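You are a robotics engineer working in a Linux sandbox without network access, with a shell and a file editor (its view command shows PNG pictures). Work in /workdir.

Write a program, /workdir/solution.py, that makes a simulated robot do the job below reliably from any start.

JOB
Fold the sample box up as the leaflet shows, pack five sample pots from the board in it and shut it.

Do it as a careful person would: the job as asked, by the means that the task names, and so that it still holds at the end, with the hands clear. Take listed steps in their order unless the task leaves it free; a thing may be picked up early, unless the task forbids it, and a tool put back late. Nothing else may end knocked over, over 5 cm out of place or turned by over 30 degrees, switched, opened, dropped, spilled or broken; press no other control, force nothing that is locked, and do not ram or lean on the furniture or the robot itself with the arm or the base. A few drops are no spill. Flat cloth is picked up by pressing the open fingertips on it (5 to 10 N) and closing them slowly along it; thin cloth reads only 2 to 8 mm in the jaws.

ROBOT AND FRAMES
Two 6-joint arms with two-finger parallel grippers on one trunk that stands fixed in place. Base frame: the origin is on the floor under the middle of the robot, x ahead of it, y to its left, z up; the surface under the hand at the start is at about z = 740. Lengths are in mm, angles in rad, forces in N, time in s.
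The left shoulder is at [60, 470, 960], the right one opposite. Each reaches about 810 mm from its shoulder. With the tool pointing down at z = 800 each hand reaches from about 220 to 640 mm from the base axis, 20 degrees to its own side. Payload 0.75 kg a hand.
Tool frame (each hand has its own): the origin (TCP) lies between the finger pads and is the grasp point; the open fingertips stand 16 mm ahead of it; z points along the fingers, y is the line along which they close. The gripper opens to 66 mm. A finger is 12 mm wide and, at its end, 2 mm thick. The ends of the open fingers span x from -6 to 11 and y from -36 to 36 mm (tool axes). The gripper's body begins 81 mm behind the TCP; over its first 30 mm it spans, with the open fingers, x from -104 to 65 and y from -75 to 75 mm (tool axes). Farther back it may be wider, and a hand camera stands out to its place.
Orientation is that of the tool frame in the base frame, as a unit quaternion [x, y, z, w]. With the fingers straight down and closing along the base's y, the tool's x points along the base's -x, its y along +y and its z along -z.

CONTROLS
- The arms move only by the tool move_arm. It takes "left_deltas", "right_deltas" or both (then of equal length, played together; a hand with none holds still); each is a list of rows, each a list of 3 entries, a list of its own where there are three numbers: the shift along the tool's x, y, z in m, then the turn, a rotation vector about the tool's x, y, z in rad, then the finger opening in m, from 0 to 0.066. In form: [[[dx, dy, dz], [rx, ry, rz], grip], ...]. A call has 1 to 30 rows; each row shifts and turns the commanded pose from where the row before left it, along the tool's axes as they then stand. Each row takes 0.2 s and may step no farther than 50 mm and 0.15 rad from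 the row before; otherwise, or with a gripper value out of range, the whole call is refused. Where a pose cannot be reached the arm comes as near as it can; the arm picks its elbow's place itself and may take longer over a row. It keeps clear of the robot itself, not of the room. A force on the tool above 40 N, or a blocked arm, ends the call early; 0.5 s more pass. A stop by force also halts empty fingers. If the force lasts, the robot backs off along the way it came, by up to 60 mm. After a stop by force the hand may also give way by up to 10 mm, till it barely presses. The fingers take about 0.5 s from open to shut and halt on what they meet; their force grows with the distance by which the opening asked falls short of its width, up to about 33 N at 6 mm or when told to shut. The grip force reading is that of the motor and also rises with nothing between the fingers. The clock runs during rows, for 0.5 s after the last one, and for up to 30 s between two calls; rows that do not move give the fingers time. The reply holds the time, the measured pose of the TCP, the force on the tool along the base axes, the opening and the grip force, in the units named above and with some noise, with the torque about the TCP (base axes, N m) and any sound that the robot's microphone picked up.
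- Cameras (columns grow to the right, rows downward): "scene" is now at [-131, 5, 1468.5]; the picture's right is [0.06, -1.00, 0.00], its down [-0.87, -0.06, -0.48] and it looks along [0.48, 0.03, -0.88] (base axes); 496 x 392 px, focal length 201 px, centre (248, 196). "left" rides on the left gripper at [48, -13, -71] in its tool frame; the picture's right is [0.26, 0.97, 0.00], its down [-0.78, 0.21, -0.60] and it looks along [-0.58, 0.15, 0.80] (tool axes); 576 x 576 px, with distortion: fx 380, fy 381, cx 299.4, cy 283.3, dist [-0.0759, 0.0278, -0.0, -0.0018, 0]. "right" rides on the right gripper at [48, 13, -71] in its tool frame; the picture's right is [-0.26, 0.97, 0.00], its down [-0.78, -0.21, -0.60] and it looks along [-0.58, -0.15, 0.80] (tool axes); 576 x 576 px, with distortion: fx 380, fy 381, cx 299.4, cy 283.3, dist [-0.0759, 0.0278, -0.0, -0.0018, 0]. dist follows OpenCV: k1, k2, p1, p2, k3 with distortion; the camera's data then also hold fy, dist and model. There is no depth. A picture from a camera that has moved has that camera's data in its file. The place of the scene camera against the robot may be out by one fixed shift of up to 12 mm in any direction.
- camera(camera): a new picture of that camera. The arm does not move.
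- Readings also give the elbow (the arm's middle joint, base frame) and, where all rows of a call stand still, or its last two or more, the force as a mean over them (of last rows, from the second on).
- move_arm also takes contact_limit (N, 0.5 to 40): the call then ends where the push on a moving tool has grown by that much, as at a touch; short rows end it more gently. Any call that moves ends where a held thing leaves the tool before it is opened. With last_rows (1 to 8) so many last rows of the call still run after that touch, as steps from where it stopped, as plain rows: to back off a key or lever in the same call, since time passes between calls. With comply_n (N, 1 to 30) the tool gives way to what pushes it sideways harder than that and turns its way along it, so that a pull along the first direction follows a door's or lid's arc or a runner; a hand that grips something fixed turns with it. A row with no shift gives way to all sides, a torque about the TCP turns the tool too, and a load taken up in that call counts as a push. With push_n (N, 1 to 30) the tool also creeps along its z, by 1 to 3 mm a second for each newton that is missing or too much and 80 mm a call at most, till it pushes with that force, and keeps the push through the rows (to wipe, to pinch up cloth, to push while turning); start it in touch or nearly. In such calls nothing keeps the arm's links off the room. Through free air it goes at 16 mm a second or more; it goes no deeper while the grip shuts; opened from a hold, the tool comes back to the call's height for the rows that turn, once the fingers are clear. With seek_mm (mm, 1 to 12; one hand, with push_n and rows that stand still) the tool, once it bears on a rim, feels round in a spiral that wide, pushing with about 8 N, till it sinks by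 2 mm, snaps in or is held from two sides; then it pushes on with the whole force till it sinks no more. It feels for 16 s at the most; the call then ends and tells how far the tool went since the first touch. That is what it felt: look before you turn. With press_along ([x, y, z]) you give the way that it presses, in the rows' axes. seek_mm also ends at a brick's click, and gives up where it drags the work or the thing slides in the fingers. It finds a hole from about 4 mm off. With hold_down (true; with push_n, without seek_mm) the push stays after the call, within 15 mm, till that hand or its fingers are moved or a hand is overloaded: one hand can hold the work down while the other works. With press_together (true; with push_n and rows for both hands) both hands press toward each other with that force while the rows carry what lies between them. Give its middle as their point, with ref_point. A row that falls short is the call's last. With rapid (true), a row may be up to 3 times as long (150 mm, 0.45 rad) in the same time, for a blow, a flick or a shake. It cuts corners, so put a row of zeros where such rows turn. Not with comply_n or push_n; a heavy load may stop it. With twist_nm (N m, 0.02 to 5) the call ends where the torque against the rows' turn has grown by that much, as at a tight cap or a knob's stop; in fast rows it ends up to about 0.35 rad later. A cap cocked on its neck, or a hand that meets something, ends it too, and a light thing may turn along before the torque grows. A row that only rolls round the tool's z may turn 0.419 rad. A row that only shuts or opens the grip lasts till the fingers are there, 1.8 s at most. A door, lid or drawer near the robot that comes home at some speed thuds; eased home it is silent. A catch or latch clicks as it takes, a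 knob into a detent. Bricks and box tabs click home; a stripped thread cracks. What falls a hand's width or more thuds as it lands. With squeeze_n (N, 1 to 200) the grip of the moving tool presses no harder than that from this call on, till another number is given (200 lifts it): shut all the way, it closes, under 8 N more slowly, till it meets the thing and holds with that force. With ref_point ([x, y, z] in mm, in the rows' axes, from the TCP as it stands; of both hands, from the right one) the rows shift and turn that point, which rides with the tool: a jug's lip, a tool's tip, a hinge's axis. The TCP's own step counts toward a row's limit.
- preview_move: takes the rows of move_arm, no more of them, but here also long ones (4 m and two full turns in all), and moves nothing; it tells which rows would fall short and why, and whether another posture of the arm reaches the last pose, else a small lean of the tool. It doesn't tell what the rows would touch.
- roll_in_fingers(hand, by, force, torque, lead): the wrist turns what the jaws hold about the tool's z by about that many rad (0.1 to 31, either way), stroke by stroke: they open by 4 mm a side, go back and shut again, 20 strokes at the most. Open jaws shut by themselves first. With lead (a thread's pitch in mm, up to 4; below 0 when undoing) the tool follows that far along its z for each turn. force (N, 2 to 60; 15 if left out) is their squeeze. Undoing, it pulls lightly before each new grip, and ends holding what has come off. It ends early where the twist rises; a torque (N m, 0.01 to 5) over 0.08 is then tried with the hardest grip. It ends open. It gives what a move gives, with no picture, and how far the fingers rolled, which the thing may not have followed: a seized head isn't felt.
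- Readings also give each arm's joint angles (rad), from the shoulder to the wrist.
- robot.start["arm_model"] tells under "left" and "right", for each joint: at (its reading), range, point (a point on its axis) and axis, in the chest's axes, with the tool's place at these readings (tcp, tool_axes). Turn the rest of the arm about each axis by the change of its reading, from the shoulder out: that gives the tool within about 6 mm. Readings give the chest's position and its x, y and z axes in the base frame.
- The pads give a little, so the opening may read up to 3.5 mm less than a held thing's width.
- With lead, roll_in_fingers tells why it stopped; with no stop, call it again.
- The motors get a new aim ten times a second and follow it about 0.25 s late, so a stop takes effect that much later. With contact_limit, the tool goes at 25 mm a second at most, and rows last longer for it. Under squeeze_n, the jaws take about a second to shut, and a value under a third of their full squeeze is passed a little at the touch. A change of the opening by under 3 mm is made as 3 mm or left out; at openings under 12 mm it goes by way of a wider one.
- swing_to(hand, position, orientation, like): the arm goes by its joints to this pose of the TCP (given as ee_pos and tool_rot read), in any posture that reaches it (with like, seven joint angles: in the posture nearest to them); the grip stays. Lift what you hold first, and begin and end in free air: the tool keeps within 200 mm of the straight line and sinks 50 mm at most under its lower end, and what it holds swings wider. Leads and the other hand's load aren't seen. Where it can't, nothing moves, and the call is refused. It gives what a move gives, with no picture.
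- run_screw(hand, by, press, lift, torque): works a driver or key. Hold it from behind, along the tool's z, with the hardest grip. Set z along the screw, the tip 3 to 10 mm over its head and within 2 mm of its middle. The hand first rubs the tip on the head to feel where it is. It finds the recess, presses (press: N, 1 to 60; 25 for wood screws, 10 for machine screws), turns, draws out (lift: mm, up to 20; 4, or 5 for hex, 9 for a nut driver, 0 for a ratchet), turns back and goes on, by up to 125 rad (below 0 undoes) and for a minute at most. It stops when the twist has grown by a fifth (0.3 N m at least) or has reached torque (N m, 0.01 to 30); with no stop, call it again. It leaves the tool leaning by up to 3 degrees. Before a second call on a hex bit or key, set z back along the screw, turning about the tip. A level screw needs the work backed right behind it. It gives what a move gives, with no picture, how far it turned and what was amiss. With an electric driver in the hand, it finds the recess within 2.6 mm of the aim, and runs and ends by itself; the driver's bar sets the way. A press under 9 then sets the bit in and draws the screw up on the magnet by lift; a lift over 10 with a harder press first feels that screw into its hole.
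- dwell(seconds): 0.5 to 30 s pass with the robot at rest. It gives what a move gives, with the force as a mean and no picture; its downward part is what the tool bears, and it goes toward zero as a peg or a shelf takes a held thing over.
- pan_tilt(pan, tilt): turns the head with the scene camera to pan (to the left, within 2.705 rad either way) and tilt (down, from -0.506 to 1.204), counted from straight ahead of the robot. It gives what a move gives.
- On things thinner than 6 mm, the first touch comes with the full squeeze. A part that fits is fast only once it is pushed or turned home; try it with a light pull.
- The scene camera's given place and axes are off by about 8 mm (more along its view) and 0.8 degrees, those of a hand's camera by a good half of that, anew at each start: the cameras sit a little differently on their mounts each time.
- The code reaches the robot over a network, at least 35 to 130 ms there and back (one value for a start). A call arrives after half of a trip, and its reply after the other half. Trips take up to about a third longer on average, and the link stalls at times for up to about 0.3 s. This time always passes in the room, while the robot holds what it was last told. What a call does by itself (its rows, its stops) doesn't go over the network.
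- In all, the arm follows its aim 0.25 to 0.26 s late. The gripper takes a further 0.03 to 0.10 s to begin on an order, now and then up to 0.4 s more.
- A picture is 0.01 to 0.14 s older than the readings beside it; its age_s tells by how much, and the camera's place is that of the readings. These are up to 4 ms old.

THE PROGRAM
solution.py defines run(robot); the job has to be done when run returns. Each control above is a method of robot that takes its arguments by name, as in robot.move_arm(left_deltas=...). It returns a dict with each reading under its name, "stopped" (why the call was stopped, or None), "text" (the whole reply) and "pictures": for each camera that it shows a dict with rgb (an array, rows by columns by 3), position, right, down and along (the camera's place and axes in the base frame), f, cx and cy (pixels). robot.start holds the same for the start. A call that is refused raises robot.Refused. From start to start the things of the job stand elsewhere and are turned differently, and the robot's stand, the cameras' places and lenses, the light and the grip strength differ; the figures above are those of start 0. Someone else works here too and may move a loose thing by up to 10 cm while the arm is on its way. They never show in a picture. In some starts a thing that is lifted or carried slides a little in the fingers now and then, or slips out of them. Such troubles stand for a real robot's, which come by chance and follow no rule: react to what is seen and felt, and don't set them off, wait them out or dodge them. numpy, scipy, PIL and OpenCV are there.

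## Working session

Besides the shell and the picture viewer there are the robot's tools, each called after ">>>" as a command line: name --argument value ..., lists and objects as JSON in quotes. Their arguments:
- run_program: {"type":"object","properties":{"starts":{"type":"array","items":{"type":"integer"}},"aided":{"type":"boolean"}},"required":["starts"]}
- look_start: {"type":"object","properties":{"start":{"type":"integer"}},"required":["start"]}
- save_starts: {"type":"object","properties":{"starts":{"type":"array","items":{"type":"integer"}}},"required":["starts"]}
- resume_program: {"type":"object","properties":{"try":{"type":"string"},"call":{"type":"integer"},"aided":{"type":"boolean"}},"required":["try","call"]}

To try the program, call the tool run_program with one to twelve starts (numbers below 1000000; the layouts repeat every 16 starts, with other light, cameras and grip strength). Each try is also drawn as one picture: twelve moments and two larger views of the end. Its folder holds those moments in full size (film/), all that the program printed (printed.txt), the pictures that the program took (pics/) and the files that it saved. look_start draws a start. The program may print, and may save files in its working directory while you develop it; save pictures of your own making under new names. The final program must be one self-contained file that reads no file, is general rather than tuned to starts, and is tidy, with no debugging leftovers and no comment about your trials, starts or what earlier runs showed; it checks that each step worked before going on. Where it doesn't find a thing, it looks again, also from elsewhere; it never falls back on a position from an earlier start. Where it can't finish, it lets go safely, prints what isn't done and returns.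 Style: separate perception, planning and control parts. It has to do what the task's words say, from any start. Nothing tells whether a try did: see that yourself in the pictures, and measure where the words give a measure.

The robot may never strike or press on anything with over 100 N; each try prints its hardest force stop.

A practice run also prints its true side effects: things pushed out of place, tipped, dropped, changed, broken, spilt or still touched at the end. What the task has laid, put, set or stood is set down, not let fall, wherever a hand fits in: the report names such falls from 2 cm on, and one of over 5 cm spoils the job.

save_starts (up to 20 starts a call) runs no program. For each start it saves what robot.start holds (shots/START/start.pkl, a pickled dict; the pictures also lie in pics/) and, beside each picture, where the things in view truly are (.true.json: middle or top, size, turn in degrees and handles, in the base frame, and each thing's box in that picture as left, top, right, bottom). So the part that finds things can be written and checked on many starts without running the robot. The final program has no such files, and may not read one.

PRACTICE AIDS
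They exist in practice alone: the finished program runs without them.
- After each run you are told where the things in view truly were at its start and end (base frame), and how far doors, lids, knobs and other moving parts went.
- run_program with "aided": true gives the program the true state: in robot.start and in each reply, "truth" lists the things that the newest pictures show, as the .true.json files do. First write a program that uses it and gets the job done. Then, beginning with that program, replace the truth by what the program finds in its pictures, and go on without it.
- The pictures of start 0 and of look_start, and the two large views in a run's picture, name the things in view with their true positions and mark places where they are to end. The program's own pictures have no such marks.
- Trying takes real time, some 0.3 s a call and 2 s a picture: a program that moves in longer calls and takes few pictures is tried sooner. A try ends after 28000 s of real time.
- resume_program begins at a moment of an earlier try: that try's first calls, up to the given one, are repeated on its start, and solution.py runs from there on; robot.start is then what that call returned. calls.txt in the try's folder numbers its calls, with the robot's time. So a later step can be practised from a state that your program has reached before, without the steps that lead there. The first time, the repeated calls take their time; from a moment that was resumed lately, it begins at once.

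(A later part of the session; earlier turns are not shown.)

```bash
cd /workdir && sed -n 330,700p src/c_plan.py
```

```text
    part = Stroke.of_tip(on_flap(49 - 4 * shares, wall, -CARD / 2 - 6 * shares),
                         hand_rot(0, tilt + 50 * (1 - shares), lean, flip),
                         np.minimum(130 * shares, FULL_GAP), -flip)
    return {'clamp': insert + Stroke.of_tip(hinge, rot, gaps, 0, gaps * (gaps > CARD)), 'twist': twist,
            'part': twist[np.flatnonzero(tilts > tilt + 46)[::-1]] + part}


def rolling(flip, lean):
    """The outer finger backs the front wall, the inner one takes the inner wall down, and both squeeze it home."""
    walls = ramp(TWIST_TILT + 85, 90, 7)
    rear = Stroke.of_tip(on_flap(45.5, walls, -CARD / 2), hand_rot(0, TWIST_TILT, lean, flip), FULL_GAP, -flip,
                         force=np.outer(walls / 90, 3 * X))

    def outside(heights, tilts, gaps, grips, inward, down):
        return Stroke.of_tip(vectors(-CARD / 2, 0, heights), hand_rot(0, tilts, lean, flip), gaps, -flip, grips,
                             vectors(inward, 0, np.negative(down)))

    gaps, tilts, heights, down = polyline([(FULL_GAP, TWIST_TILT, 47, 0), (22, -45, 47, 0), (22, -25, 46, 8),
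                                           (23, -3, 45, 10), (35, -3, 38, 5), (36, 2, 28, 5), (36, 2, 9, 3)], 4).T
    closing = np.r_[ramp(36, 10, 2), 10, 10, 10]
    opened = outside(12, [4, 2, 0], 34, 34, 0, 0)
    return {'rear': rear, 'roll': outside(heights, tilts, gaps, gaps, 3, down),
            'squeeze': outside(9, np.interp(closing, [10, 26], [-1, 2]), closing,
                               np.minimum(closing, 2 * closing - 26), 3, 3),
            'shear': outside(9, np.r_[ramp(-2, 7, 1.5), 7, 7], 10, 0, 3, 6),
            'regrip': outside(9, [6, 3, 0, -3, -3, -3, -3, -3], [14] * 4 + [10] * 4, [14] * 4 + [0] * 4, 0, 0),
            'leave': opened + opened.onward(70 * Z, 20)}


@functools.cache
def front_ways():
    """Ways to raise the front wall and to roll it over the ears, with the body of the hand well between the ears."""
    ways, stages = [], ({}, {'front wall': 45}, {'front wall': 75}, ROLLED)
    for flip, lean in itertools.product((1, -1), (0, -11, 11, -18, 18)):
        strokes = {**raising(flip, lean), **twisting(flip, lean), **rolling(flip, lean)}
        for along in 2.5 * flip - 0.78 * lean + np.array([0, -10, 10]):
            frame = PANELS['front wall'].frame @ Frame.flat(0, along, 0)
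            ways.append(Way(strokes, FRONT, stages, ('rear of base',), abs(along) / 8 + lean ** 2 / 45, frame, FRONT))
    return tuple(ways)


@functools.cache
def wall_ways(name, angle=80.0):
    """Ways to take hold of a side wall that stands at about this angle, and to leave it upright."""
    ways = []
    for along, flip, lean in itertools.product((0, -30, 30), (1, -1), (0, -20, 20, -34, 34)):
        descend = Stroke.of_tip(on_flap(30, angle) + vectors(0, 0, [60, 35, 15, 0]),
                                hand_rot(0, angle - 90, lean, flip), 40)
        upright = swinging(30, angle, 90 if angle == 90 else 97, flip, lean)
        opened = upright[[-1] * 3].opened(34)
        strokes = {'descend': descend, 'hold': descend[[-1] * 4].opened(0),
                   'leave': upright + upright[[-1] * 3] + opened + opened.onward(60 * Z, 20)}
        ways.append(Way(strokes, (name,), cost=abs(along) / 8 + abs(lean) / 3,
                        frame=PANELS[name].frame @ Frame.flat(0, along, 0)))
    return tuple(ways)


@functools.cache
def drag_ways():
    """Ways to drag the flat blank with a fingertip."""
    ways = []
    for heading, y in itertools.product(range(0, 360, 45), (30, 60)):
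        descend = Stroke.of_tip(vectors(0, y, CARD + np.array([170, 120, 70, 40, 20, 10])), hand_rot(heading))
        ways.append(Way({'descend': descend, 'hold': descend[-1].shifted(-10 * Z), 'leave': descend[:1:-1]}))
    return tuple(ways)


def grip_ways(box):
    """Sets of ways to move the box: one for each side wall that stands, or else the ways to drag it."""
    angle = 90.0 if box.angles['front wall'] > 50 else 80.0
    return [wall_ways(name, angle) for name in SIDES if box.angles[name] > 50] or [drag_ways()]


def lid_slope(box):
    """The slope from the foot of the back wall to the end of the lid, to the nearest four degrees."""
    return 4 * round((box.angles['back wall'] + box.angles['lid'] * PANELS['lid'].length / LID_REACH) / 4)


def bending(name, along, flip, lean, start, peak, end):
    """The fingers take a flap of the raised lid, move it from start to peak and back to the end, and let it go.

    Each of the three gives the slope of the lid, the angle of the flap, and how far from its crease it is held."""
    def holding(shapes):
        poses = [Stroke.of_pads(on_flap(radius, angle) + along * Y, hand_rot(0, angle - 90, lean, flip))
                 .placed(PANELS['back wall'].folded(slope) @ PANELS[name].frame) for slope, angle, radius in shapes]
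        return sum(poses[1:], poses[0])

    first, sink = holding([start]), holding(ramp(peak, end, 5))
    opened, aside = sink[[-1] * 3].opened(34), -flip * ENTRY_ASIDE * first.rot[0, :, 1]
    return {'descend': first[[0] * 4].opened(FULL_GAP).shifted(aside + np.outer([-70, -45, -20, 2], first.rot[0, :, 2])),
            'hold': first[[0] * 6].shifted(np.outer(np.linspace(1, 0, 6), aside)),
            'rise': holding(ramp(start, peak, 5)), 'sink': sink,
            'leave': opened + opened.onward(-60 * opened.rot[0, :, 2], 20)}


def lifting_lid(flip, lean):
    """The edge of the flat lid is bent up a little; the outer finger goes under it and lifts the lid off the table."""
    def outer(points, tilts=-45, gaps=FULL_GAP):
        return Stroke.of_tip(points, hand_rot(0, tilts, lean, flip), gaps, -flip, gaps * (gaps > CARD))

    prising = {**seating(flip, lean), **pumping(PANELS['lid flap'].length, flip, lean, FLAP_LIFTS[:1])}
    under = (outer(np.linspace((-59, 0, 6), (-56, 0, 5), 8), np.linspace(-4, -45, 8))
             + outer(polyline([(-50, 0, 5), (-36, 0, 5), (-25, 0, 7)], 6)))
    slopes = ramp(2, LIFTED[0] + 1, 3)
    lift = outer(on_flap(LID_REACH + np.interp(slopes, [2, 23], [24, 16]), slopes, -CARD / 2))
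    strokes = {**{name: stroke.shifted(-LID_REACH * X) for name, stroke in prising.items()},
               'lift': under.shifted(-LID_REACH * X) + lift,
               'hold': outer(lift.tip[-1], gaps=np.r_[ramp(FULL_GAP, 10, 10), [CARD] * 3])}
    return {name: stroke.placed(PANELS['back wall'].frame) for name, stroke in strokes.items()}


@functools.cache
def back_ways(slope):
    """Ways to raise the back wall by the end of the lid, which is kept taut, while the base is held down."""
    ways, stages = [], tuple({'back wall': angle} for angle in (slope, 45, 90))
    holds = {('middle of base',): 0, FRONT[:3]: 14}
    for (held_on, cost), flip, lean in itertools.product(holds.items(), (1, -1), LEANS):
        start = (slope, *LIFTED[1:]) if slope > LYING else LIFTED
        strokes = bending('lid flap', 0, flip, lean, start, (BACK_PEAK, -4, start[2] + 2), (46, -4, start[2] + 2))
        if slope <= LYING:
            strokes = {**lifting_lid(flip, lean), **{name: strokes[name] for name in ('rise', 'sink', 'leave')}}
        ways.append(Way(strokes, (), stages, held_on, cost + lean ** 2 / 45, leading=LID))
    return tuple(ways)


@functools.cache
def wing_ways(name, slope, angle):
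    """Ways to fold a wing in. The fingers come from the lid's end, so that the body of the hand passes beyond it."""
    ways, upward = [], PANELS[name].frame.rot[1, 1].round()
    for flip, lean in itertools.product((1, -1), (60,)):
        strokes = bending(name, 21 * upward, flip, lean * upward, (slope, max(angle, 30), 27), (slope, WING_PEAK, 27),
                          (slope, rest_angle(WING_PEAK), 27))
        ways.append(Way(strokes, (), ({name: angle}, {name: WING_PEAK}), leading=LID))
    return tuple(ways)


@functools.cache
def flap_ways(slope, angle):
    """Ways to fold the flap of the lid. Where the hand cannot tilt that far, it rocks the box toward the lid a bit."""
    ways = []
    for dip, flip, lean in itertools.product((0, 10, 20), (1, -1), LEANS):
        strokes = bending('lid flap', 0, flip, lean, (slope, max(angle, 30), 24), (slope - dip, FLAP_PEAK, 24),
                          (slope, rest_angle(FLAP_PEAK), 24))
        ways.append(Way(strokes, (), ({'lid flap': angle}, {'lid flap': FLAP_PEAK, 'back wall': slope - dip}),
                        cost=dip / 4 + lean ** 2 / 45, leading=LID))
    return tuple(ways)


def lid_top(slope, along):
    """A point on the outside of the lid, so far from its hinge, while the back wall stands."""
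    return vectors(0, 74 - along * cosd(slope) + CARD / 2 * sind(slope),
                   50.7 + along * sind(slope) + CARD / 2 * cosd(slope))


@functools.cache
def tuck_ways():
    """Ways for the hand in front: it keeps the box from sliding, then takes the lid's edge and tucks the flap in."""
    ways = []
    for (tilt, gap, inmost), flip, lean in itertools.product(((-25, 35, 104), (-15, 40, 97)), (1, -1), LID_LEANS):
        def fork(points, tilts=tilt):
            return Stroke.of_tip(points, hand_rot(90, tilts, lean, flip), gap, flip)

        edge = inmost + 26
        around = polyline([(0, -84, 38), (0, -102, 60), (0, -102, 150), (0, -24, 178)], 14)
        slopes = ramp(50, 25, 2.5)
        pressed = fork(lid_top(np.array([7, 5, 3.5, 2, 1, 0.5]), 128))
        strokes = {'descend': fork(polyline([(0, -92, 110), (0, -86, 38), (0, -77, 36)], 15), -38),
                   'around': fork(around, np.interp(range(len(around)), [3, 9], [-38, tilt])),
                   'take': fork(np.r_[[(0, -16, 164)], lid_top(slopes, edge - (slopes - 25) / 5)]),
                   'push': fork(lid_top(np.linspace(25, 21, 9), np.linspace(edge, inmost, 9))),
                   'tuck': fork(lid_top(ramp(21, 11, 2), inmost + np.array([0, 0, 1, 2, 3]))),
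                   'slip': fork(lid_top(np.linspace(11, 9, 6), np.linspace(inmost + 6, 128, 6))),
                   'press': pressed, 'leave': pressed.onward(20 * Z, 4) + pressed.shifted(20 * Z).onward(60 * Z, 20)}
        ways.append(Way(strokes, FRONT, ({'back wall': 90, 'lid': 65},), cost=abs(lean) / 5, leading=LID))
    return tuple(ways)


@functools.cache
def lid_ways(creased):
    """Ways for the hand behind: one finger sweeps back wall and lid over, and the other ends as a stop behind the wall.

    The wall has to stand before the wings come down on the ears. So the lid is bent from low down, and a lid that is
    creased already is not touched till the wall stands."""
    ways, walls, bent = [], ramp(40, 90, 5), (0, 33, 85)
    if creased:
        points, tilts = polyline([(0, 150, 38), (0, 100, 38), (0, 75.5, 42), (0, 75.5, 55), bent], 5), 42
        gaps = np.clip((82 - points[:, 1]) / cosd(tilts), 8, FULL_GAP)
    else:
        rising = np.r_[vectors(0, [235, 225, 210], [100, 102, 105]), PANELS['back wall'].frame.out(on_flap(170, walls))]
        sliding, bending = ramp(rising[-1], (0, 75.5, 87), 14), ramp((0, 75.5, 87), bent, 5)
        points = np.r_[rising, sliding, bending]
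        tilts = np.interp(range(len(points)), len(rising) - 1 + np.array([0, len(sliding)]), [20, 42])
        gaps = np.interp(range(len(points)), [0, len(rising) - 1], [20, FULL_GAP])
    behind = vectors(0, [79, 76, 74, 73.5], 40)
    _, across, up = (lid_top(28, 54) - behind).T
    for flip, lean in itertools.product((1, -1), LID_LEANS):
        sweep = Stroke.of_tip(points, hand_rot(90, tilts, lean, flip), gaps, -flip)
        stop = Stroke.of_tip(behind, hand_rot(90, np.degrees(np.arctan2(up, -across)), lean, flip),
                             np.hypot(across, up), flip)
        strokes = {'descend': sweep[[0] * 5].shifted(vectors(0, 0, np.linspace(100, 0, 5))), 'sweep': sweep + stop,
                   'leave': stop.onward(12 * Y, 4) + stop.shifted(12 * Y).onward(70 * Z, 18)}
        ways.append(Way(strokes, (), ({}, {'back wall': 90}, SHUT), cost=abs(lean) / 5, leading=LID,
                        partners=tuck_ways()))
    return tuple(ways)


SHUT = dict.fromkeys(LID, 90.0)
LID_OPEN = [{'back wall': wall, 'lid': lid, 'lid flap': 62.0}
            for wall, lid in ((41.0, 2.0), (51.0, 24.0), (51.0, 48.0))]
BACK_PEAK, WING_PEAK, FLAP_PEAK, SOFT_LEVER, LID_LEANS = 94.0, 147.0, 116.0, 540.0, (0, -15, 15, -28, 28)
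LID_REACH = PANELS['lid flap'].crease[1] - PANELS['back wall'].crease[1]
LYING, LIFTED, ENTRY_ASIDE = 10, (22, 23, 24), 8.0
HOLD_SPOTS = {'rear of base': grid(np.arange(-48, 49, 12), [22, 35, 48], [CARD]),
              'middle of base': grid(np.arange(-60, 61, 15), [-22, -8, 6, 20], [CARD]),
              'wall top': grid([-80, -40, 0, 40, 80], [-70.5], [52.4])}
HOLD_LEANS, HOLD_ROLLS = (0, 15, 25, 30, 35, 40, 45), np.arange(-180, 180, 30)


def hold_spots(way):
    return np.concatenate([spots for name, spots in HOLD_SPOTS.items() if name in way.held_on])


def plan_hold(hand, world, way, others):
    """The best pose in which a hand can press the box on the table while the other hand takes its way, and its room."""
    spots = hold_spots(way)
    spot, lean, roll = grid(np.arange(len(spots)), HOLD_LEANS, HOLD_ROLLS).T
    spots = spots[spot.astype(int)]
    points = world.box.frame.out(spots)
    poses = Stroke.of_tip(points, leaning(hand, points, lean, roll))
    joints = solve_arm(hand, poses.tcp, poses.rot)
    spare = np.minimum(joint_room(joints), AMPLE)
    cost = lean / 8 + np.linalg.norm(spots, axis=1) / 40 + np.abs(joints[:, 5])
    order, best, least = np.argsort(cost - spare), (None, -np.inf), -np.inf
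    order = order[spare[order] >= 0]
    for left in np.split(order, np.arange(120, len(order), 120)):
        for stage in (*way.stages, None):
            left = left[(spare[left] >= 0) & (spare[left] - cost[left] > least)]
            if len(left):
                balls = Arm(hand, joints[left]).balls(0.0)
                room = (room_between(balls, others) if stage is None
                        else ball_room(balls, world.bent(stage), way.held_on))
                spare[left] = np.minimum(spare[left], room)
        for number in left[spare[left] >= 0]:
            if spare[number] - cost[number] > least:
                best, least = (poses[int(number)], spare[number]), spare[number] - cost[number] + 1
    return best


def rim_room(world, stages):
    """The mm that the moving panels have to spare from the other things while they pass through these stages."""
    rim = np.concatenate([world.box.bent(stage).rim(25, stage) for stage in stages])
    rim = rim[rim[:, 2] > TABLE_Z + 2 * CARD]
    return min(solid.distance(rim).min() for solid in world.fixtures()) - BODY_MARGIN if len(rim) else np.inf


def bracing_room(hand, places):
    """What an arm is worth as a stop for the box at these places: it gives way most readily by turning at its base."""
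    x, y = (SHOULDER[hand][:2] - places[..., :2]).T
    lever = x * cosd(places[..., 2]) + y * sind(places[..., 2])
    return np.maximum(AMPLE * (1 - (lever / SOFT_LEVER) ** 2), 1)


def partner_room(plan, world, others):
    """The mm that the hand with this plan has to spare, from the other arm as well."""
    if plan is None:
        return -np.inf
    path = plan.way.outline.placed(world.box.frame)
    balls = Arm(plan.hand, solve_arm(plan.hand, path.tcp, path.rot)).balls(path.gap)
    return min(plan.merit + plan.way.cost, room_between(balls, others).min() + HAND_MARGIN / 2,
               bracing_room(plan.hand, world.box.place))


def choose(ways, world, enough=np.inf, hands=HANDS):
    """The best plan that these ways offer where the box now is, or the first with enough room, or None."""
    ranked, box_room = [], rim_room(world, ways[0].stages)
    for way, hand in itertools.product(ways, hands) if box_room >= 0 else ():
        path = way.outline.placed(world.box.frame)
        joints = solve_arm(hand, path.tcp, path.rot)
        off_table = TABLE.distance(path.tip[path.tip[:, 2] < TABLE_Z + 5])
        spare = min(joint_room(joints).min(), box_room, AMPLE, *-3 * off_table)
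        if spare >= 0 and np.abs(np.diff(joints, axis=0)).max() < np.pi:
            ranked.append((spare - way.cost, spare, way, hand, joints))
    best, partners = None, {}
    for merit, spare, way, hand, joints in sorted(ranked, key=lambda entry: -entry[0]):
        if best and (best.merit >= merit or best.merit + best.way.cost >= enough):
            break
        balls, hold = Arm(hand, joints).balls(way.outline.gap), None
        spare = min(spare, *(ball_room(balls, world.bent(stage), way.touching, way.leading).min()
                             for stage in way.stages))
        if way.held_on and spare >= 0:
            hold, hold_room = plan_hold(OTHER[hand], world, way, balls)
            spare = min(spare, hold_room)
        if way.partners and spare >= 0:
            if hand not in partners:
                partners[hand] = choose(way.partners, world, enough, [OTHER[hand]])
            spare = min(spare, partner_room(partners[hand], world, Arm(hand, joints[-5]).balls(FULL_GAP)))
        if spare >= 0 and (not best or spare - way.cost > best.merit):
            best = Plan(way, hand, spare - way.cost, hold, partners.get(hand))
    return best


# ======================================================================================================================
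# Planning: where the box has to stand for a step, and how it gets there
# ======================================================================================================================

MAP_CORNER, MAP_CELL, MAP_SIZE, MAP_HEIGHTS = np.array([-150.0, -700.0]), 5.0, np.array([250, 350]), (2, 40, 130)
YAW_TO_MM, PASSING_ROOM, GOOD_ROOM, HOLDER_REACH, FAR_AWAY = 3.0, 14.0, 8.0, 680.0, (5000, 0, 0)
FLOOR_RANGE, BALANCE_POINT, FOOTING = ((280, 720), (-220, 600)), np.array([0, 70, 2]), 20.0
REACH_RADII, REACH_YAWS = np.arange(100, 900, 20.0), np.arange(-180, 181, 7.5)


def thinned(points, spacing):
    """One low and one high point, at most, of each square of this size."""
    points = vectors(*points[:, :2].T, np.take(MAP_HEIGHTS, points[:, 2] > 20))
    return points[np.unique(np.round(points / spacing), axis=0, return_index=True)[1]]


def laid_out(points, places):
    """For each of many places of the box, the x and y on the table of these points of it."""
    return points[:, :2] @ np.swapaxes(turn(2, places[:, 2])[:, :2, :2], 1, 2) + places[:, None, :2]


def place_gaps(places, place):
    """How far each of the places is from one place, with turns counted as mm."""
    return np.hypot(np.linalg.norm(places[:, :2] - place[:2], axis=1), YAW_TO_MM * wrap(places[:, 2] - place[2]))


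class Floor:
    """Where on the table the box has room and can be held, and the shortest ways to there.

    It keeps to places that it can leave again once both side walls stand."""

    def __init__(self, world):
        cells = MAP_CORNER + MAP_CELL * grid(*map(np.arange, MAP_SIZE))
        layers = [np.min([solid.distance(vectors(*cells.T, TABLE_Z + height)) for solid in world.fixtures()], axis=0)
                  for height in MAP_HEIGHTS]
        self.map = np.array([layer - MAP_CELL * distance_transform_edt(layer < 0)
                             for layer in np.reshape(layers, (-1, *MAP_SIZE))])
        here, may_turn = world.box.place, bool(grip_ways(world.box)[0][0].touching)
        self.step = 15.0 if may_turn else 6.0
        axes = [now + self.step * np.arange(min(0, np.ceil((low - now) / self.step)),
                                            max(0, (high - now) // self.step) + 1)
                for now, (low, high) in zip(here, FLOOR_RANGE)]
        axes.append(here[2] + np.arange(0, 360 if may_turn else 1, self.step / YAW_TO_MM))
        self.places, self.shape = grid(*axes), list(map(len, axes))
        self.start = int(np.argmin(np.linalg.norm(self.places - here, axis=1)))
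        rim = world.box.frame.into(world.box.rim(20))
        walls = world.box.frame.into(world.box.bent(ROLLED).rim(20, SIDES if may_turn else ()))
        walls = walls[walls[:, 1] < PANELS['back wall'].crease[1]]
        room, overhang = self.survey(thinned(np.r_[rim, walls], 14), self.places)
        self.room = np.minimum(room, -self.survey(BALANCE_POINT[None], self.places)[1] - FOOTING)
        self.grip = np.max([self.grip_room(ways) for ways in grip_ways(world.box)], axis=0)
        self.toll = (1 + np.maximum(PASSING_ROOM - self.room, 0) / 2 + np.maximum(30 - self.room, 0) / 30
                     + np.maximum(overhang, 0) / 100 + np.maximum(GOOD_ROOM - self.grip, 0))
        self.explore()

    def grip_room(self, ways):
        """For each place, a guess at the room for a hand that holds the box in one of these ways."""
        body = ways[0].outline.tip[-1] * (1, 1, 0) + vectors(*grid((-60, 0, 60), (-45, 45)).T, MAP_HEIGHTS[2])
        return np.minimum(reach_at(ways, self.places), self.survey(body, self.places)[0] - 20)

    def work_room(self, box, way, places):
        """For each place, a guess at the room that the raised panels and the hand leave in a step."""
        rim = box.frame.into(np.concatenate([box.bent(stage).rim(25, stage) for stage in way.stages]))
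        wrists = way.outline.tcp - 90 * way.outline.rot[..., 2]
        return np.minimum(self.survey(thinned(rim[rim[:, 2] > 20], 20), places)[0] - BODY_MARGIN,
                          self.survey(thinned(wrists, 30), places)[0] - 35)

    def survey(self, rim, places):
        """For each place, the mm from points of the box to the other things, and how far they overhang the table."""
        rooms, overhangs, layers = [], [], np.searchsorted(MAP_HEIGHTS, rim[:, 2])
```

```bash
cd /workdir && sed -n 700,990p src/c_plan.py
```

```text
        rooms, overhangs, layers = [], [], np.searchsorted(MAP_HEIGHTS, rim[:, 2])
        for some in np.array_split(places, len(places) // 4000 + 1):
            points = laid_out(rim, some)
            cells = np.clip(np.round((points - MAP_CORNER) / MAP_CELL).astype(int), 0, MAP_SIZE - 1)
            rooms.append(self.map[layers, cells[..., 0], cells[..., 1]].min(-1, initial=99))
            overhangs.append((np.abs(points - TABLE.frame.origin[:2]) - TABLE.half[:2]).max((1, 2), initial=-99))
        return np.concatenate(rooms), np.concatenate(overhangs)

    def explore(self):
        """Finds the ways. Where the box has too little room now, it may go only where it gets more."""
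        leeway = place_gaps(self.places, self.places[self.start]) / 25 - 3
        free = np.all([room >= np.minimum(room[self.start] + leeway, 2) for room in (self.room, self.grip)], axis=0)
        nodes = np.arange(len(free)).reshape(self.shape)
        pairs = [(nodes[1:], nodes[:-1], 1), (nodes[:, 1:], nodes[:, :-1], 1), (nodes[1:, 1:], nodes[:-1, :-1], 1.4),
                 (nodes[1:, :-1], nodes[:-1, 1:], 1.4), (nodes, np.roll(nodes, 1, axis=2), 1)]
        one, other, length = (np.concatenate([np.broadcast_to(pair[i], pair[0].shape).ravel() for pair in pairs])
                              for i in range(3))
        kept, tolls = free[one] & free[other], self.step * length * (self.toll[one] + self.toll[other]) / 2
        links = coo_matrix((tolls[kept], (one[kept], other[kept])), (len(free),) * 2)
        self.lengths, self.before = dijkstra(links, directed=False, indices=self.start, return_predecessors=True)

    def shun(self, place):
        self.toll += 40 * np.exp(-(place_gaps(self.places, place) / 40) ** 2)
        self.explore()

    def path_to(self, node):
        """Places from where the box is to one of the places, in as few straight legs as cost no more than that way."""
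        nodes = [node]
        while nodes[0] != self.start:
            nodes.insert(0, self.before[nodes[0]])
        corners, scale = self.places[nodes], np.array([1, 1, YAW_TO_MM])
        corners[:, 2] = np.unwrap(corners[:, 2], period=360)
        path, first, tolls = [corners[:1]], 0, self.toll.reshape(self.shape)
        while first < len(nodes) - 1:
            for last in range(len(nodes) - 1, first, -1):
                leg = ramp(corners[first] * scale, corners[last] * scale, 12) / scale
                cells = (leg - self.places[0]) * scale / self.step
                passed = map_coordinates(tolls, cells.T, order=1, mode='grid-wrap')
                allowed = self.toll[nodes[first + 1:last + 1]]
                if passed.max() <= allowed.max() + 0.5 and (passed - 1).sum() <= (allowed - 1).sum() + 2:
                    break
            path.append(leg)
            first = last
        return np.concatenate(path)


@functools.cache
def reach_table(ways):
    """The room that an arm has in the best of these ways, by distance and yaw of the box as seen from its shoulder."""
    places = grid(SHOULDER['left'][0] + REACH_RADII, SHOULDER['left'][1:2], REACH_YAWS)
    rots, origins = turn(2, places[:, 2:]), vectors(places[:, :1], places[:, 1:2], TABLE_Z)
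    best = np.full(len(places), -40.0)
    for way in sorted(ways, key=lambda way: way.cost):
        marks, chosen = np.c_[way.outline.tcp, 200 * way.outline.rot.reshape(-1, 9)], [0]
        for _ in range(6):
            chosen.append(np.argmax(cdist(marks, marks[chosen]).min(-1)))
        poses, open_ = way.outline[sorted(chosen)], best < AMPLE - way.cost
        joints = solve_arm('left', rotate(rots[open_], poses.tcp) + origins[open_], rots[open_] @ poses.rot)
        spare = np.where(np.ptp(joints[..., 3:], axis=1).max(-1) < 3.6, joint_room(joints).min(-1), -40)
        best[open_] = np.maximum(best[open_], np.minimum(spare, 2 * AMPLE) - way.cost)
    return best.reshape(len(REACH_RADII), -1)


def reach_at(ways, places, hands=HANDS):
    """A quick guess at the merit of the best plan for each of many places of the box."""
    best = np.full(len(places), -np.inf)
    for hand in hands:
        x, y = (places[:, :2] - SHOULDER[hand][:2]).T
        at = [(np.hypot(x, y) - REACH_RADII[0]) / np.diff(REACH_RADII)[0],
              (wrap(places[:, 2] - np.degrees(np.arctan2(y, x))) - REACH_YAWS[0]) / np.diff(REACH_YAWS)[0]]
        merit = map_coordinates(reach_table(ways), at, order=1, mode='nearest')
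        if ways[0].held_on:
            spots = laid_out(hold_spots(ways[0]), places)
            merit = np.minimum(merit, HOLDER_REACH - np.linalg.norm(spots - SHOULDER[OTHER[hand]][:2], axis=-1).min(-1))
        if ways[0].partners:
            partner_merit = reach_at(ways[0].partners, places, [OTHER[hand]])
            merit = np.min([merit, partner_merit, bracing_room(OTHER[hand], places)], axis=0)
        best = np.maximum(best, merit)
    return best


def best_station(floor, world, agenda, tries=60):
    """The place from which most of the coming steps can be done. The agenda lists groups of steps in their order."""
    def worth(merits):
        total, onward, merits = 0.0, True, iter(merits)
        for group in agenda:
            group = np.array([next(merits) for _ in group])
            total = total + onward * (np.clip(group / GOOD_ROOM, 0, 1) * (1 + np.clip(group, 0, AMPLE) / 100)).sum(0)
            onward = onward & (group >= GOOD_ROOM).all(0)
        return total

    steps, nodes = sum(agenda, []), np.flatnonzero(np.isfinite(floor.lengths))
    places = floor.places[nodes]
    tolls = floor.lengths[nodes] / 1500 + sum(np.maximum(1 - room[nodes] / PASSING_ROOM, 0)
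                                              for room in (floor.room, floor.grip))
    guesses, stages = [], itertools.accumulate((step.result for step in steps), Box.bent, initial=world.box)
    for step, box in zip(steps, stages):
        guesses.append(np.minimum(reach_at(step.ways(box), places), floor.work_room(box, step.ways(box)[0], places)))
    guesses = np.array(guesses)
    hopes, best, best_worth = np.where(worth(guesses) > 0, worth(guesses) - tolls, -np.inf), None, -np.inf
    for attempt in range(tries):
        at = np.argmax(hopes)
        if hopes[at] <= best_worth + attempt / tries:
            break
        merits, there = np.full(len(steps), -1.0), world.at(places[at])
        for number, step in enumerate(steps):
            hoped = np.r_[merits[:number], guesses[number:, at]]
            if worth(hoped) > worth(np.r_[merits[:number], -1, hoped[number + 1:]]):
                plan = choose(step.ways(there.box), there, AMPLE - 5)
                merits[number] = max(plan.merit, 0.5) if plan else -1
            there = there.bent(step.result)
        if worth(merits) > 0 and worth(merits) - tolls[at] > best_worth:
            best, best_worth = nodes[at], worth(merits) - tolls[at]
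        gaps = place_gaps(places, places[at])
        hopes -= (hopes[at] - worth(merits) + tolls[at]) * np.exp(-(gaps / 70) ** 2)
        hopes[gaps < 25] = -np.inf
    return best


def plan_slide(world, path, spent=()):
    """The hold with which the box can be moved farthest along a path, and the part of the path that it allows."""
    best, rots = (1, np.inf, None), turn(2, path[:, 2])
    for way, hand in itertools.product(sum(grip_ways(world.box), ()), HANDS):
        cost, held = way.cost + AMPLE * spent.count(way), way.strokes['hold'][-1].placed(way.frame)
        joints = solve_arm(hand, rotate(rots, held.tcp) + vectors(*path[:, :2].T, TABLE_Z), rots @ held.rot)
        spare = np.where(np.abs(np.diff(joints, axis=0, prepend=joints[:1])).max(-1) < 0.6, joint_room(joints), -1)
        if spare[:2].min() < 0 or not choose([way], world.at(path[0]), hands=[hand]):
            continue
        spare = np.minimum(spare, ball_room(Arm(hand, joints).balls(34.0), world.at(FAR_AWAY)))
        for count in range(np.argmax(np.r_[spare, -1] < 0), 1, -1):
            merit = min(spare[:count].min(), AMPLE) - cost
            if (count, merit) > best[:2] and choose([way], world.at(path[count - 1]), hands=[hand]):
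                best = (count, merit, Plan(way, hand, merit))
    return best[2], path[:best[0]]


def plan_station(world, agenda, snags=()):
    """A path to the best place for the coming steps, along which the box can be held all the way; or None."""
    floor = Floor(world)
    for snag in snags:
        floor.shun(snag)
    for _ in range(5):
        node = best_station(floor, world, agenda)
        if node is None:
            break
        path = rest = floor.path_to(node)
        while len(rest) > 1 and (count := len(plan_slide(world, rest)[1])) > 1:
            rest = rest[count - 1:]
        if len(rest) == 1:
            return path
        floor.shun(rest[:3][-1])
    return None


@dataclass
class Step:
    """A step of the job: the panels that it moves, the angles at which it leaves them, and the least that will do."""
    name: str
    kind: str
    panels: tuple
    result: dict
    least: dict

    def ways(self, box):
        for_panel = {'side': side_ways, 'ear': ear_ways, 'wall': wall_ways}
        if self.kind in for_panel:
            return for_panel[self.kind](self.panels[0])
        if self.kind == 'back':
            return back_ways(lid_slope(box))
        if self.kind == 'flap':
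            shape = lid_slope(box), 15 * round(box.angles[self.name] / 15)
            return flap_ways(*shape) if self.name == 'lid flap' else wing_ways(self.name, *shape)
        if self.kind == 'lid':
            return lid_ways(box.angles['back wall'] + box.angles['lid'] > 78)
        return {'front': front_ways, 'pots': pack_ways}[self.kind]()

    def doubts(self):
        """For each panel that has to be looked for if the step goes wrong, the most that its angle can then be."""
        return {name: min({**RAISED, **self.result}[name] + 45, 112) for name in self.panels if self.kind != 'lid'}

    def guesses(self):
        """The shapes of the box to choose from if the step goes wrong. A lid that is not tucked in springs open."""
        return (*LID_OPEN, SHUT) if self.kind == 'lid' else ({},)

    def holds(self, box):
        return all(box.angles[name] >= least for name, least in self.least.items())


def flap_step(name, angle):
    return Step(name, 'flap', (*LID[:2], name), {name: angle}, {name: angle - 15})


RAISED = {'back wall': 41.0, 'lid': 2.0, 'lid flap': 0.0}
FOLDING = [[Step(name, 'side', (name,), {name: 86.0}, {name: 71}) for name in SIDES],
           [Step(name, 'ear', (name,), {name: 85.0, PANELS[name].parent: 80.0}, {name: 76})
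            for name in PANELS if 'ear' in name],
           [Step(f'{name} upright', 'wall', (name,), {name: 85.0}, {name: 78}) for name in SIDES],
           [Step('front wall', 'front', ('front wall', 'inner wall'), ROLLED, dict.fromkeys(FRONT[:3], 78))],
           [Step('back wall', 'back', tuple(RAISED), RAISED, {'back wall': 30})],
           [flap_step('left lid wing', 88.0), flap_step('right lid wing', 88.0)],
           [flap_step('lid flap', 66.0)]]
PACKING = [[Step('pots', 'pots', (), {}, {})]]
CLOSING = [[Step('lid', 'lid', ('back wall', 'lid', 'lid flap'), SHUT, {'back wall': 80, 'lid': 80})]]


# ======================================================================================================================
# Planning: the pots
# ======================================================================================================================

POT_SPOTS = np.array([(-52, 27), (52, 27), (0, 0), (-52, -27), (52, -27)], float)
GRIP_HEADINGS, GRIP_LEANS = np.arange(-180, 180, 15.0), np.array([0.0, -12, 12, -24, 24, -34, 34])
GRIP_HEIGHT, HOVER, NEAR, RELEASE_GAP = 18.0, 80.0, 26.0, 49.0


@dataclass
class Carry:
    """A hand, the feet of a pot before and after it is carried, and the poses of the hand as seen from each."""
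    hand: str
    start: np.ndarray
    goal: np.ndarray
    pick: Stroke
    place: Stroke
    merit: float


def pot_grips(gap):
    headings, leans = grid(GRIP_HEADINGS, GRIP_LEANS).T
    return Stroke.of_pads(GRIP_HEIGHT * Z, hand_rot(headings, 0, leans), gap)


@functools.cache
def pack_ways():
    """Ways for one hand to come over the corner spots, which tell whether the box can be packed where it stands."""
    corners = vectors(*POT_SPOTS[POT_SPOTS.any(-1)].T, CARD + GRIP_HEIGHT + HOVER / 2)
    return tuple(Way({'over': Stroke.of_pads(corners, hand_rot(heading, 0, lean), RELEASE_GAP)}, cost=abs(lean) / 4)
                 for heading, lean in itertools.product(range(0, 360, 45), LEANS[:3]))


def rate_grips(hand, foot, gap, world):
    """The merit of each grip on a pot that stands here, by heading and lean."""
    grips = pot_grips(gap).shifted(foot)
    joints = solve_arm(hand, grips.tcp + np.linspace(0, HOVER, 3)[:, None, None] * Z, grips.rot)
    spare = np.where(np.ptp(joints, axis=0).max(-1) < 1, joint_room(joints).min(0), -1)
    reached = spare >= 0
    if reached.any():
        spare[reached] = np.minimum(spare[reached], ball_room(Arm(hand, joints[:, reached]).balls(gap), world).min(0))
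    merit = np.where(spare >= 0, np.minimum(spare, AMPLE) - np.abs(joints[0, :, 5]), -np.inf)
    return merit.reshape(len(GRIP_HEADINGS), -1) - np.abs(GRIP_LEANS) / 4


def plan_carry(hand, world, start, goal):
    """The pot keeps upright if the hand leans alike at both ends."""
    world = world.without(start)
    picks, places = rate_grips(hand, start, FULL_GAP, world), rate_grips(hand, goal, RELEASE_GAP, world)
    merits = np.minimum(picks.max(0), places.max(0))
    lean = int(np.argmax(merits))
    pick, place = (int(np.argmax(rated[:, lean])) * len(GRIP_LEANS) + lean for rated in (picks, places))
    return Carry(hand, start, goal, pot_grips(FULL_GAP)[pick], pot_grips(RELEASE_GAP)[place], merits[lean])


def plan_packing(world):
    """The next carry: of a pot into the box, or else to a free place where the arm nearer to the box can take it."""
    def distance(hand, point):
        return np.linalg.norm(point[:2] - SHOULDER[hand][:2])

    free = [world.box.frame.out([*spot, CARD]) for spot in POT_SPOTS
            if all(np.linalg.norm(spot - taken) > 2 * POT_RADIUS + 3 for taken in world.packed)]
    near, far = sorted(HANDS, key=lambda hand: distance(hand, world.box.frame.origin))
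    pots, fallback = sorted(world.pots, key=lambda pot: distance(near, pot)), []
    for hand, pot in itertools.product((near, far), pots):
        for goal in sorted(free, key=lambda goal: -distance(OTHER[hand], goal)):
            fallback.append(plan_carry(hand, world, pot, goal))
            if fallback[-1].merit >= GOOD_ROOM:
                return fallback[-1]
    solids = [*world.things()[1:], *world.box.solids().values()]
    stops = [world.foot(x, y) for x, y in grid(np.arange(270, 600, 25.0), np.arange(-200, 250, 25.0))]
    stops = [stop for stop in stops if min(solid.distance(stop + 10 * Z) for solid in solids) > 2.6 * POT_RADIUS
             and np.ptp([world.foot(*stop[:2] + 1.3 * POT_RADIUS * way)[2] for way in grid((-1, 1), (-1, 1))]) == 0]
    for stop in sorted(stops, key=lambda stop: max(distance(hand, stop) for hand in HANDS))[:12] if pots else ():
        onward = max((plan_carry(near, world, stop, goal).merit for goal in free), default=-np.inf)
        relay = plan_carry(far, world, pots[0], stop)
        fallback.append(replace(relay, merit=min(relay.merit, onward)))
        if fallback[-1].merit >= GOOD_ROOM:
            break
    best = max(fallback, key=lambda carry: carry.merit, default=None)
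    return best if best and np.isfinite(best.merit) else None
```

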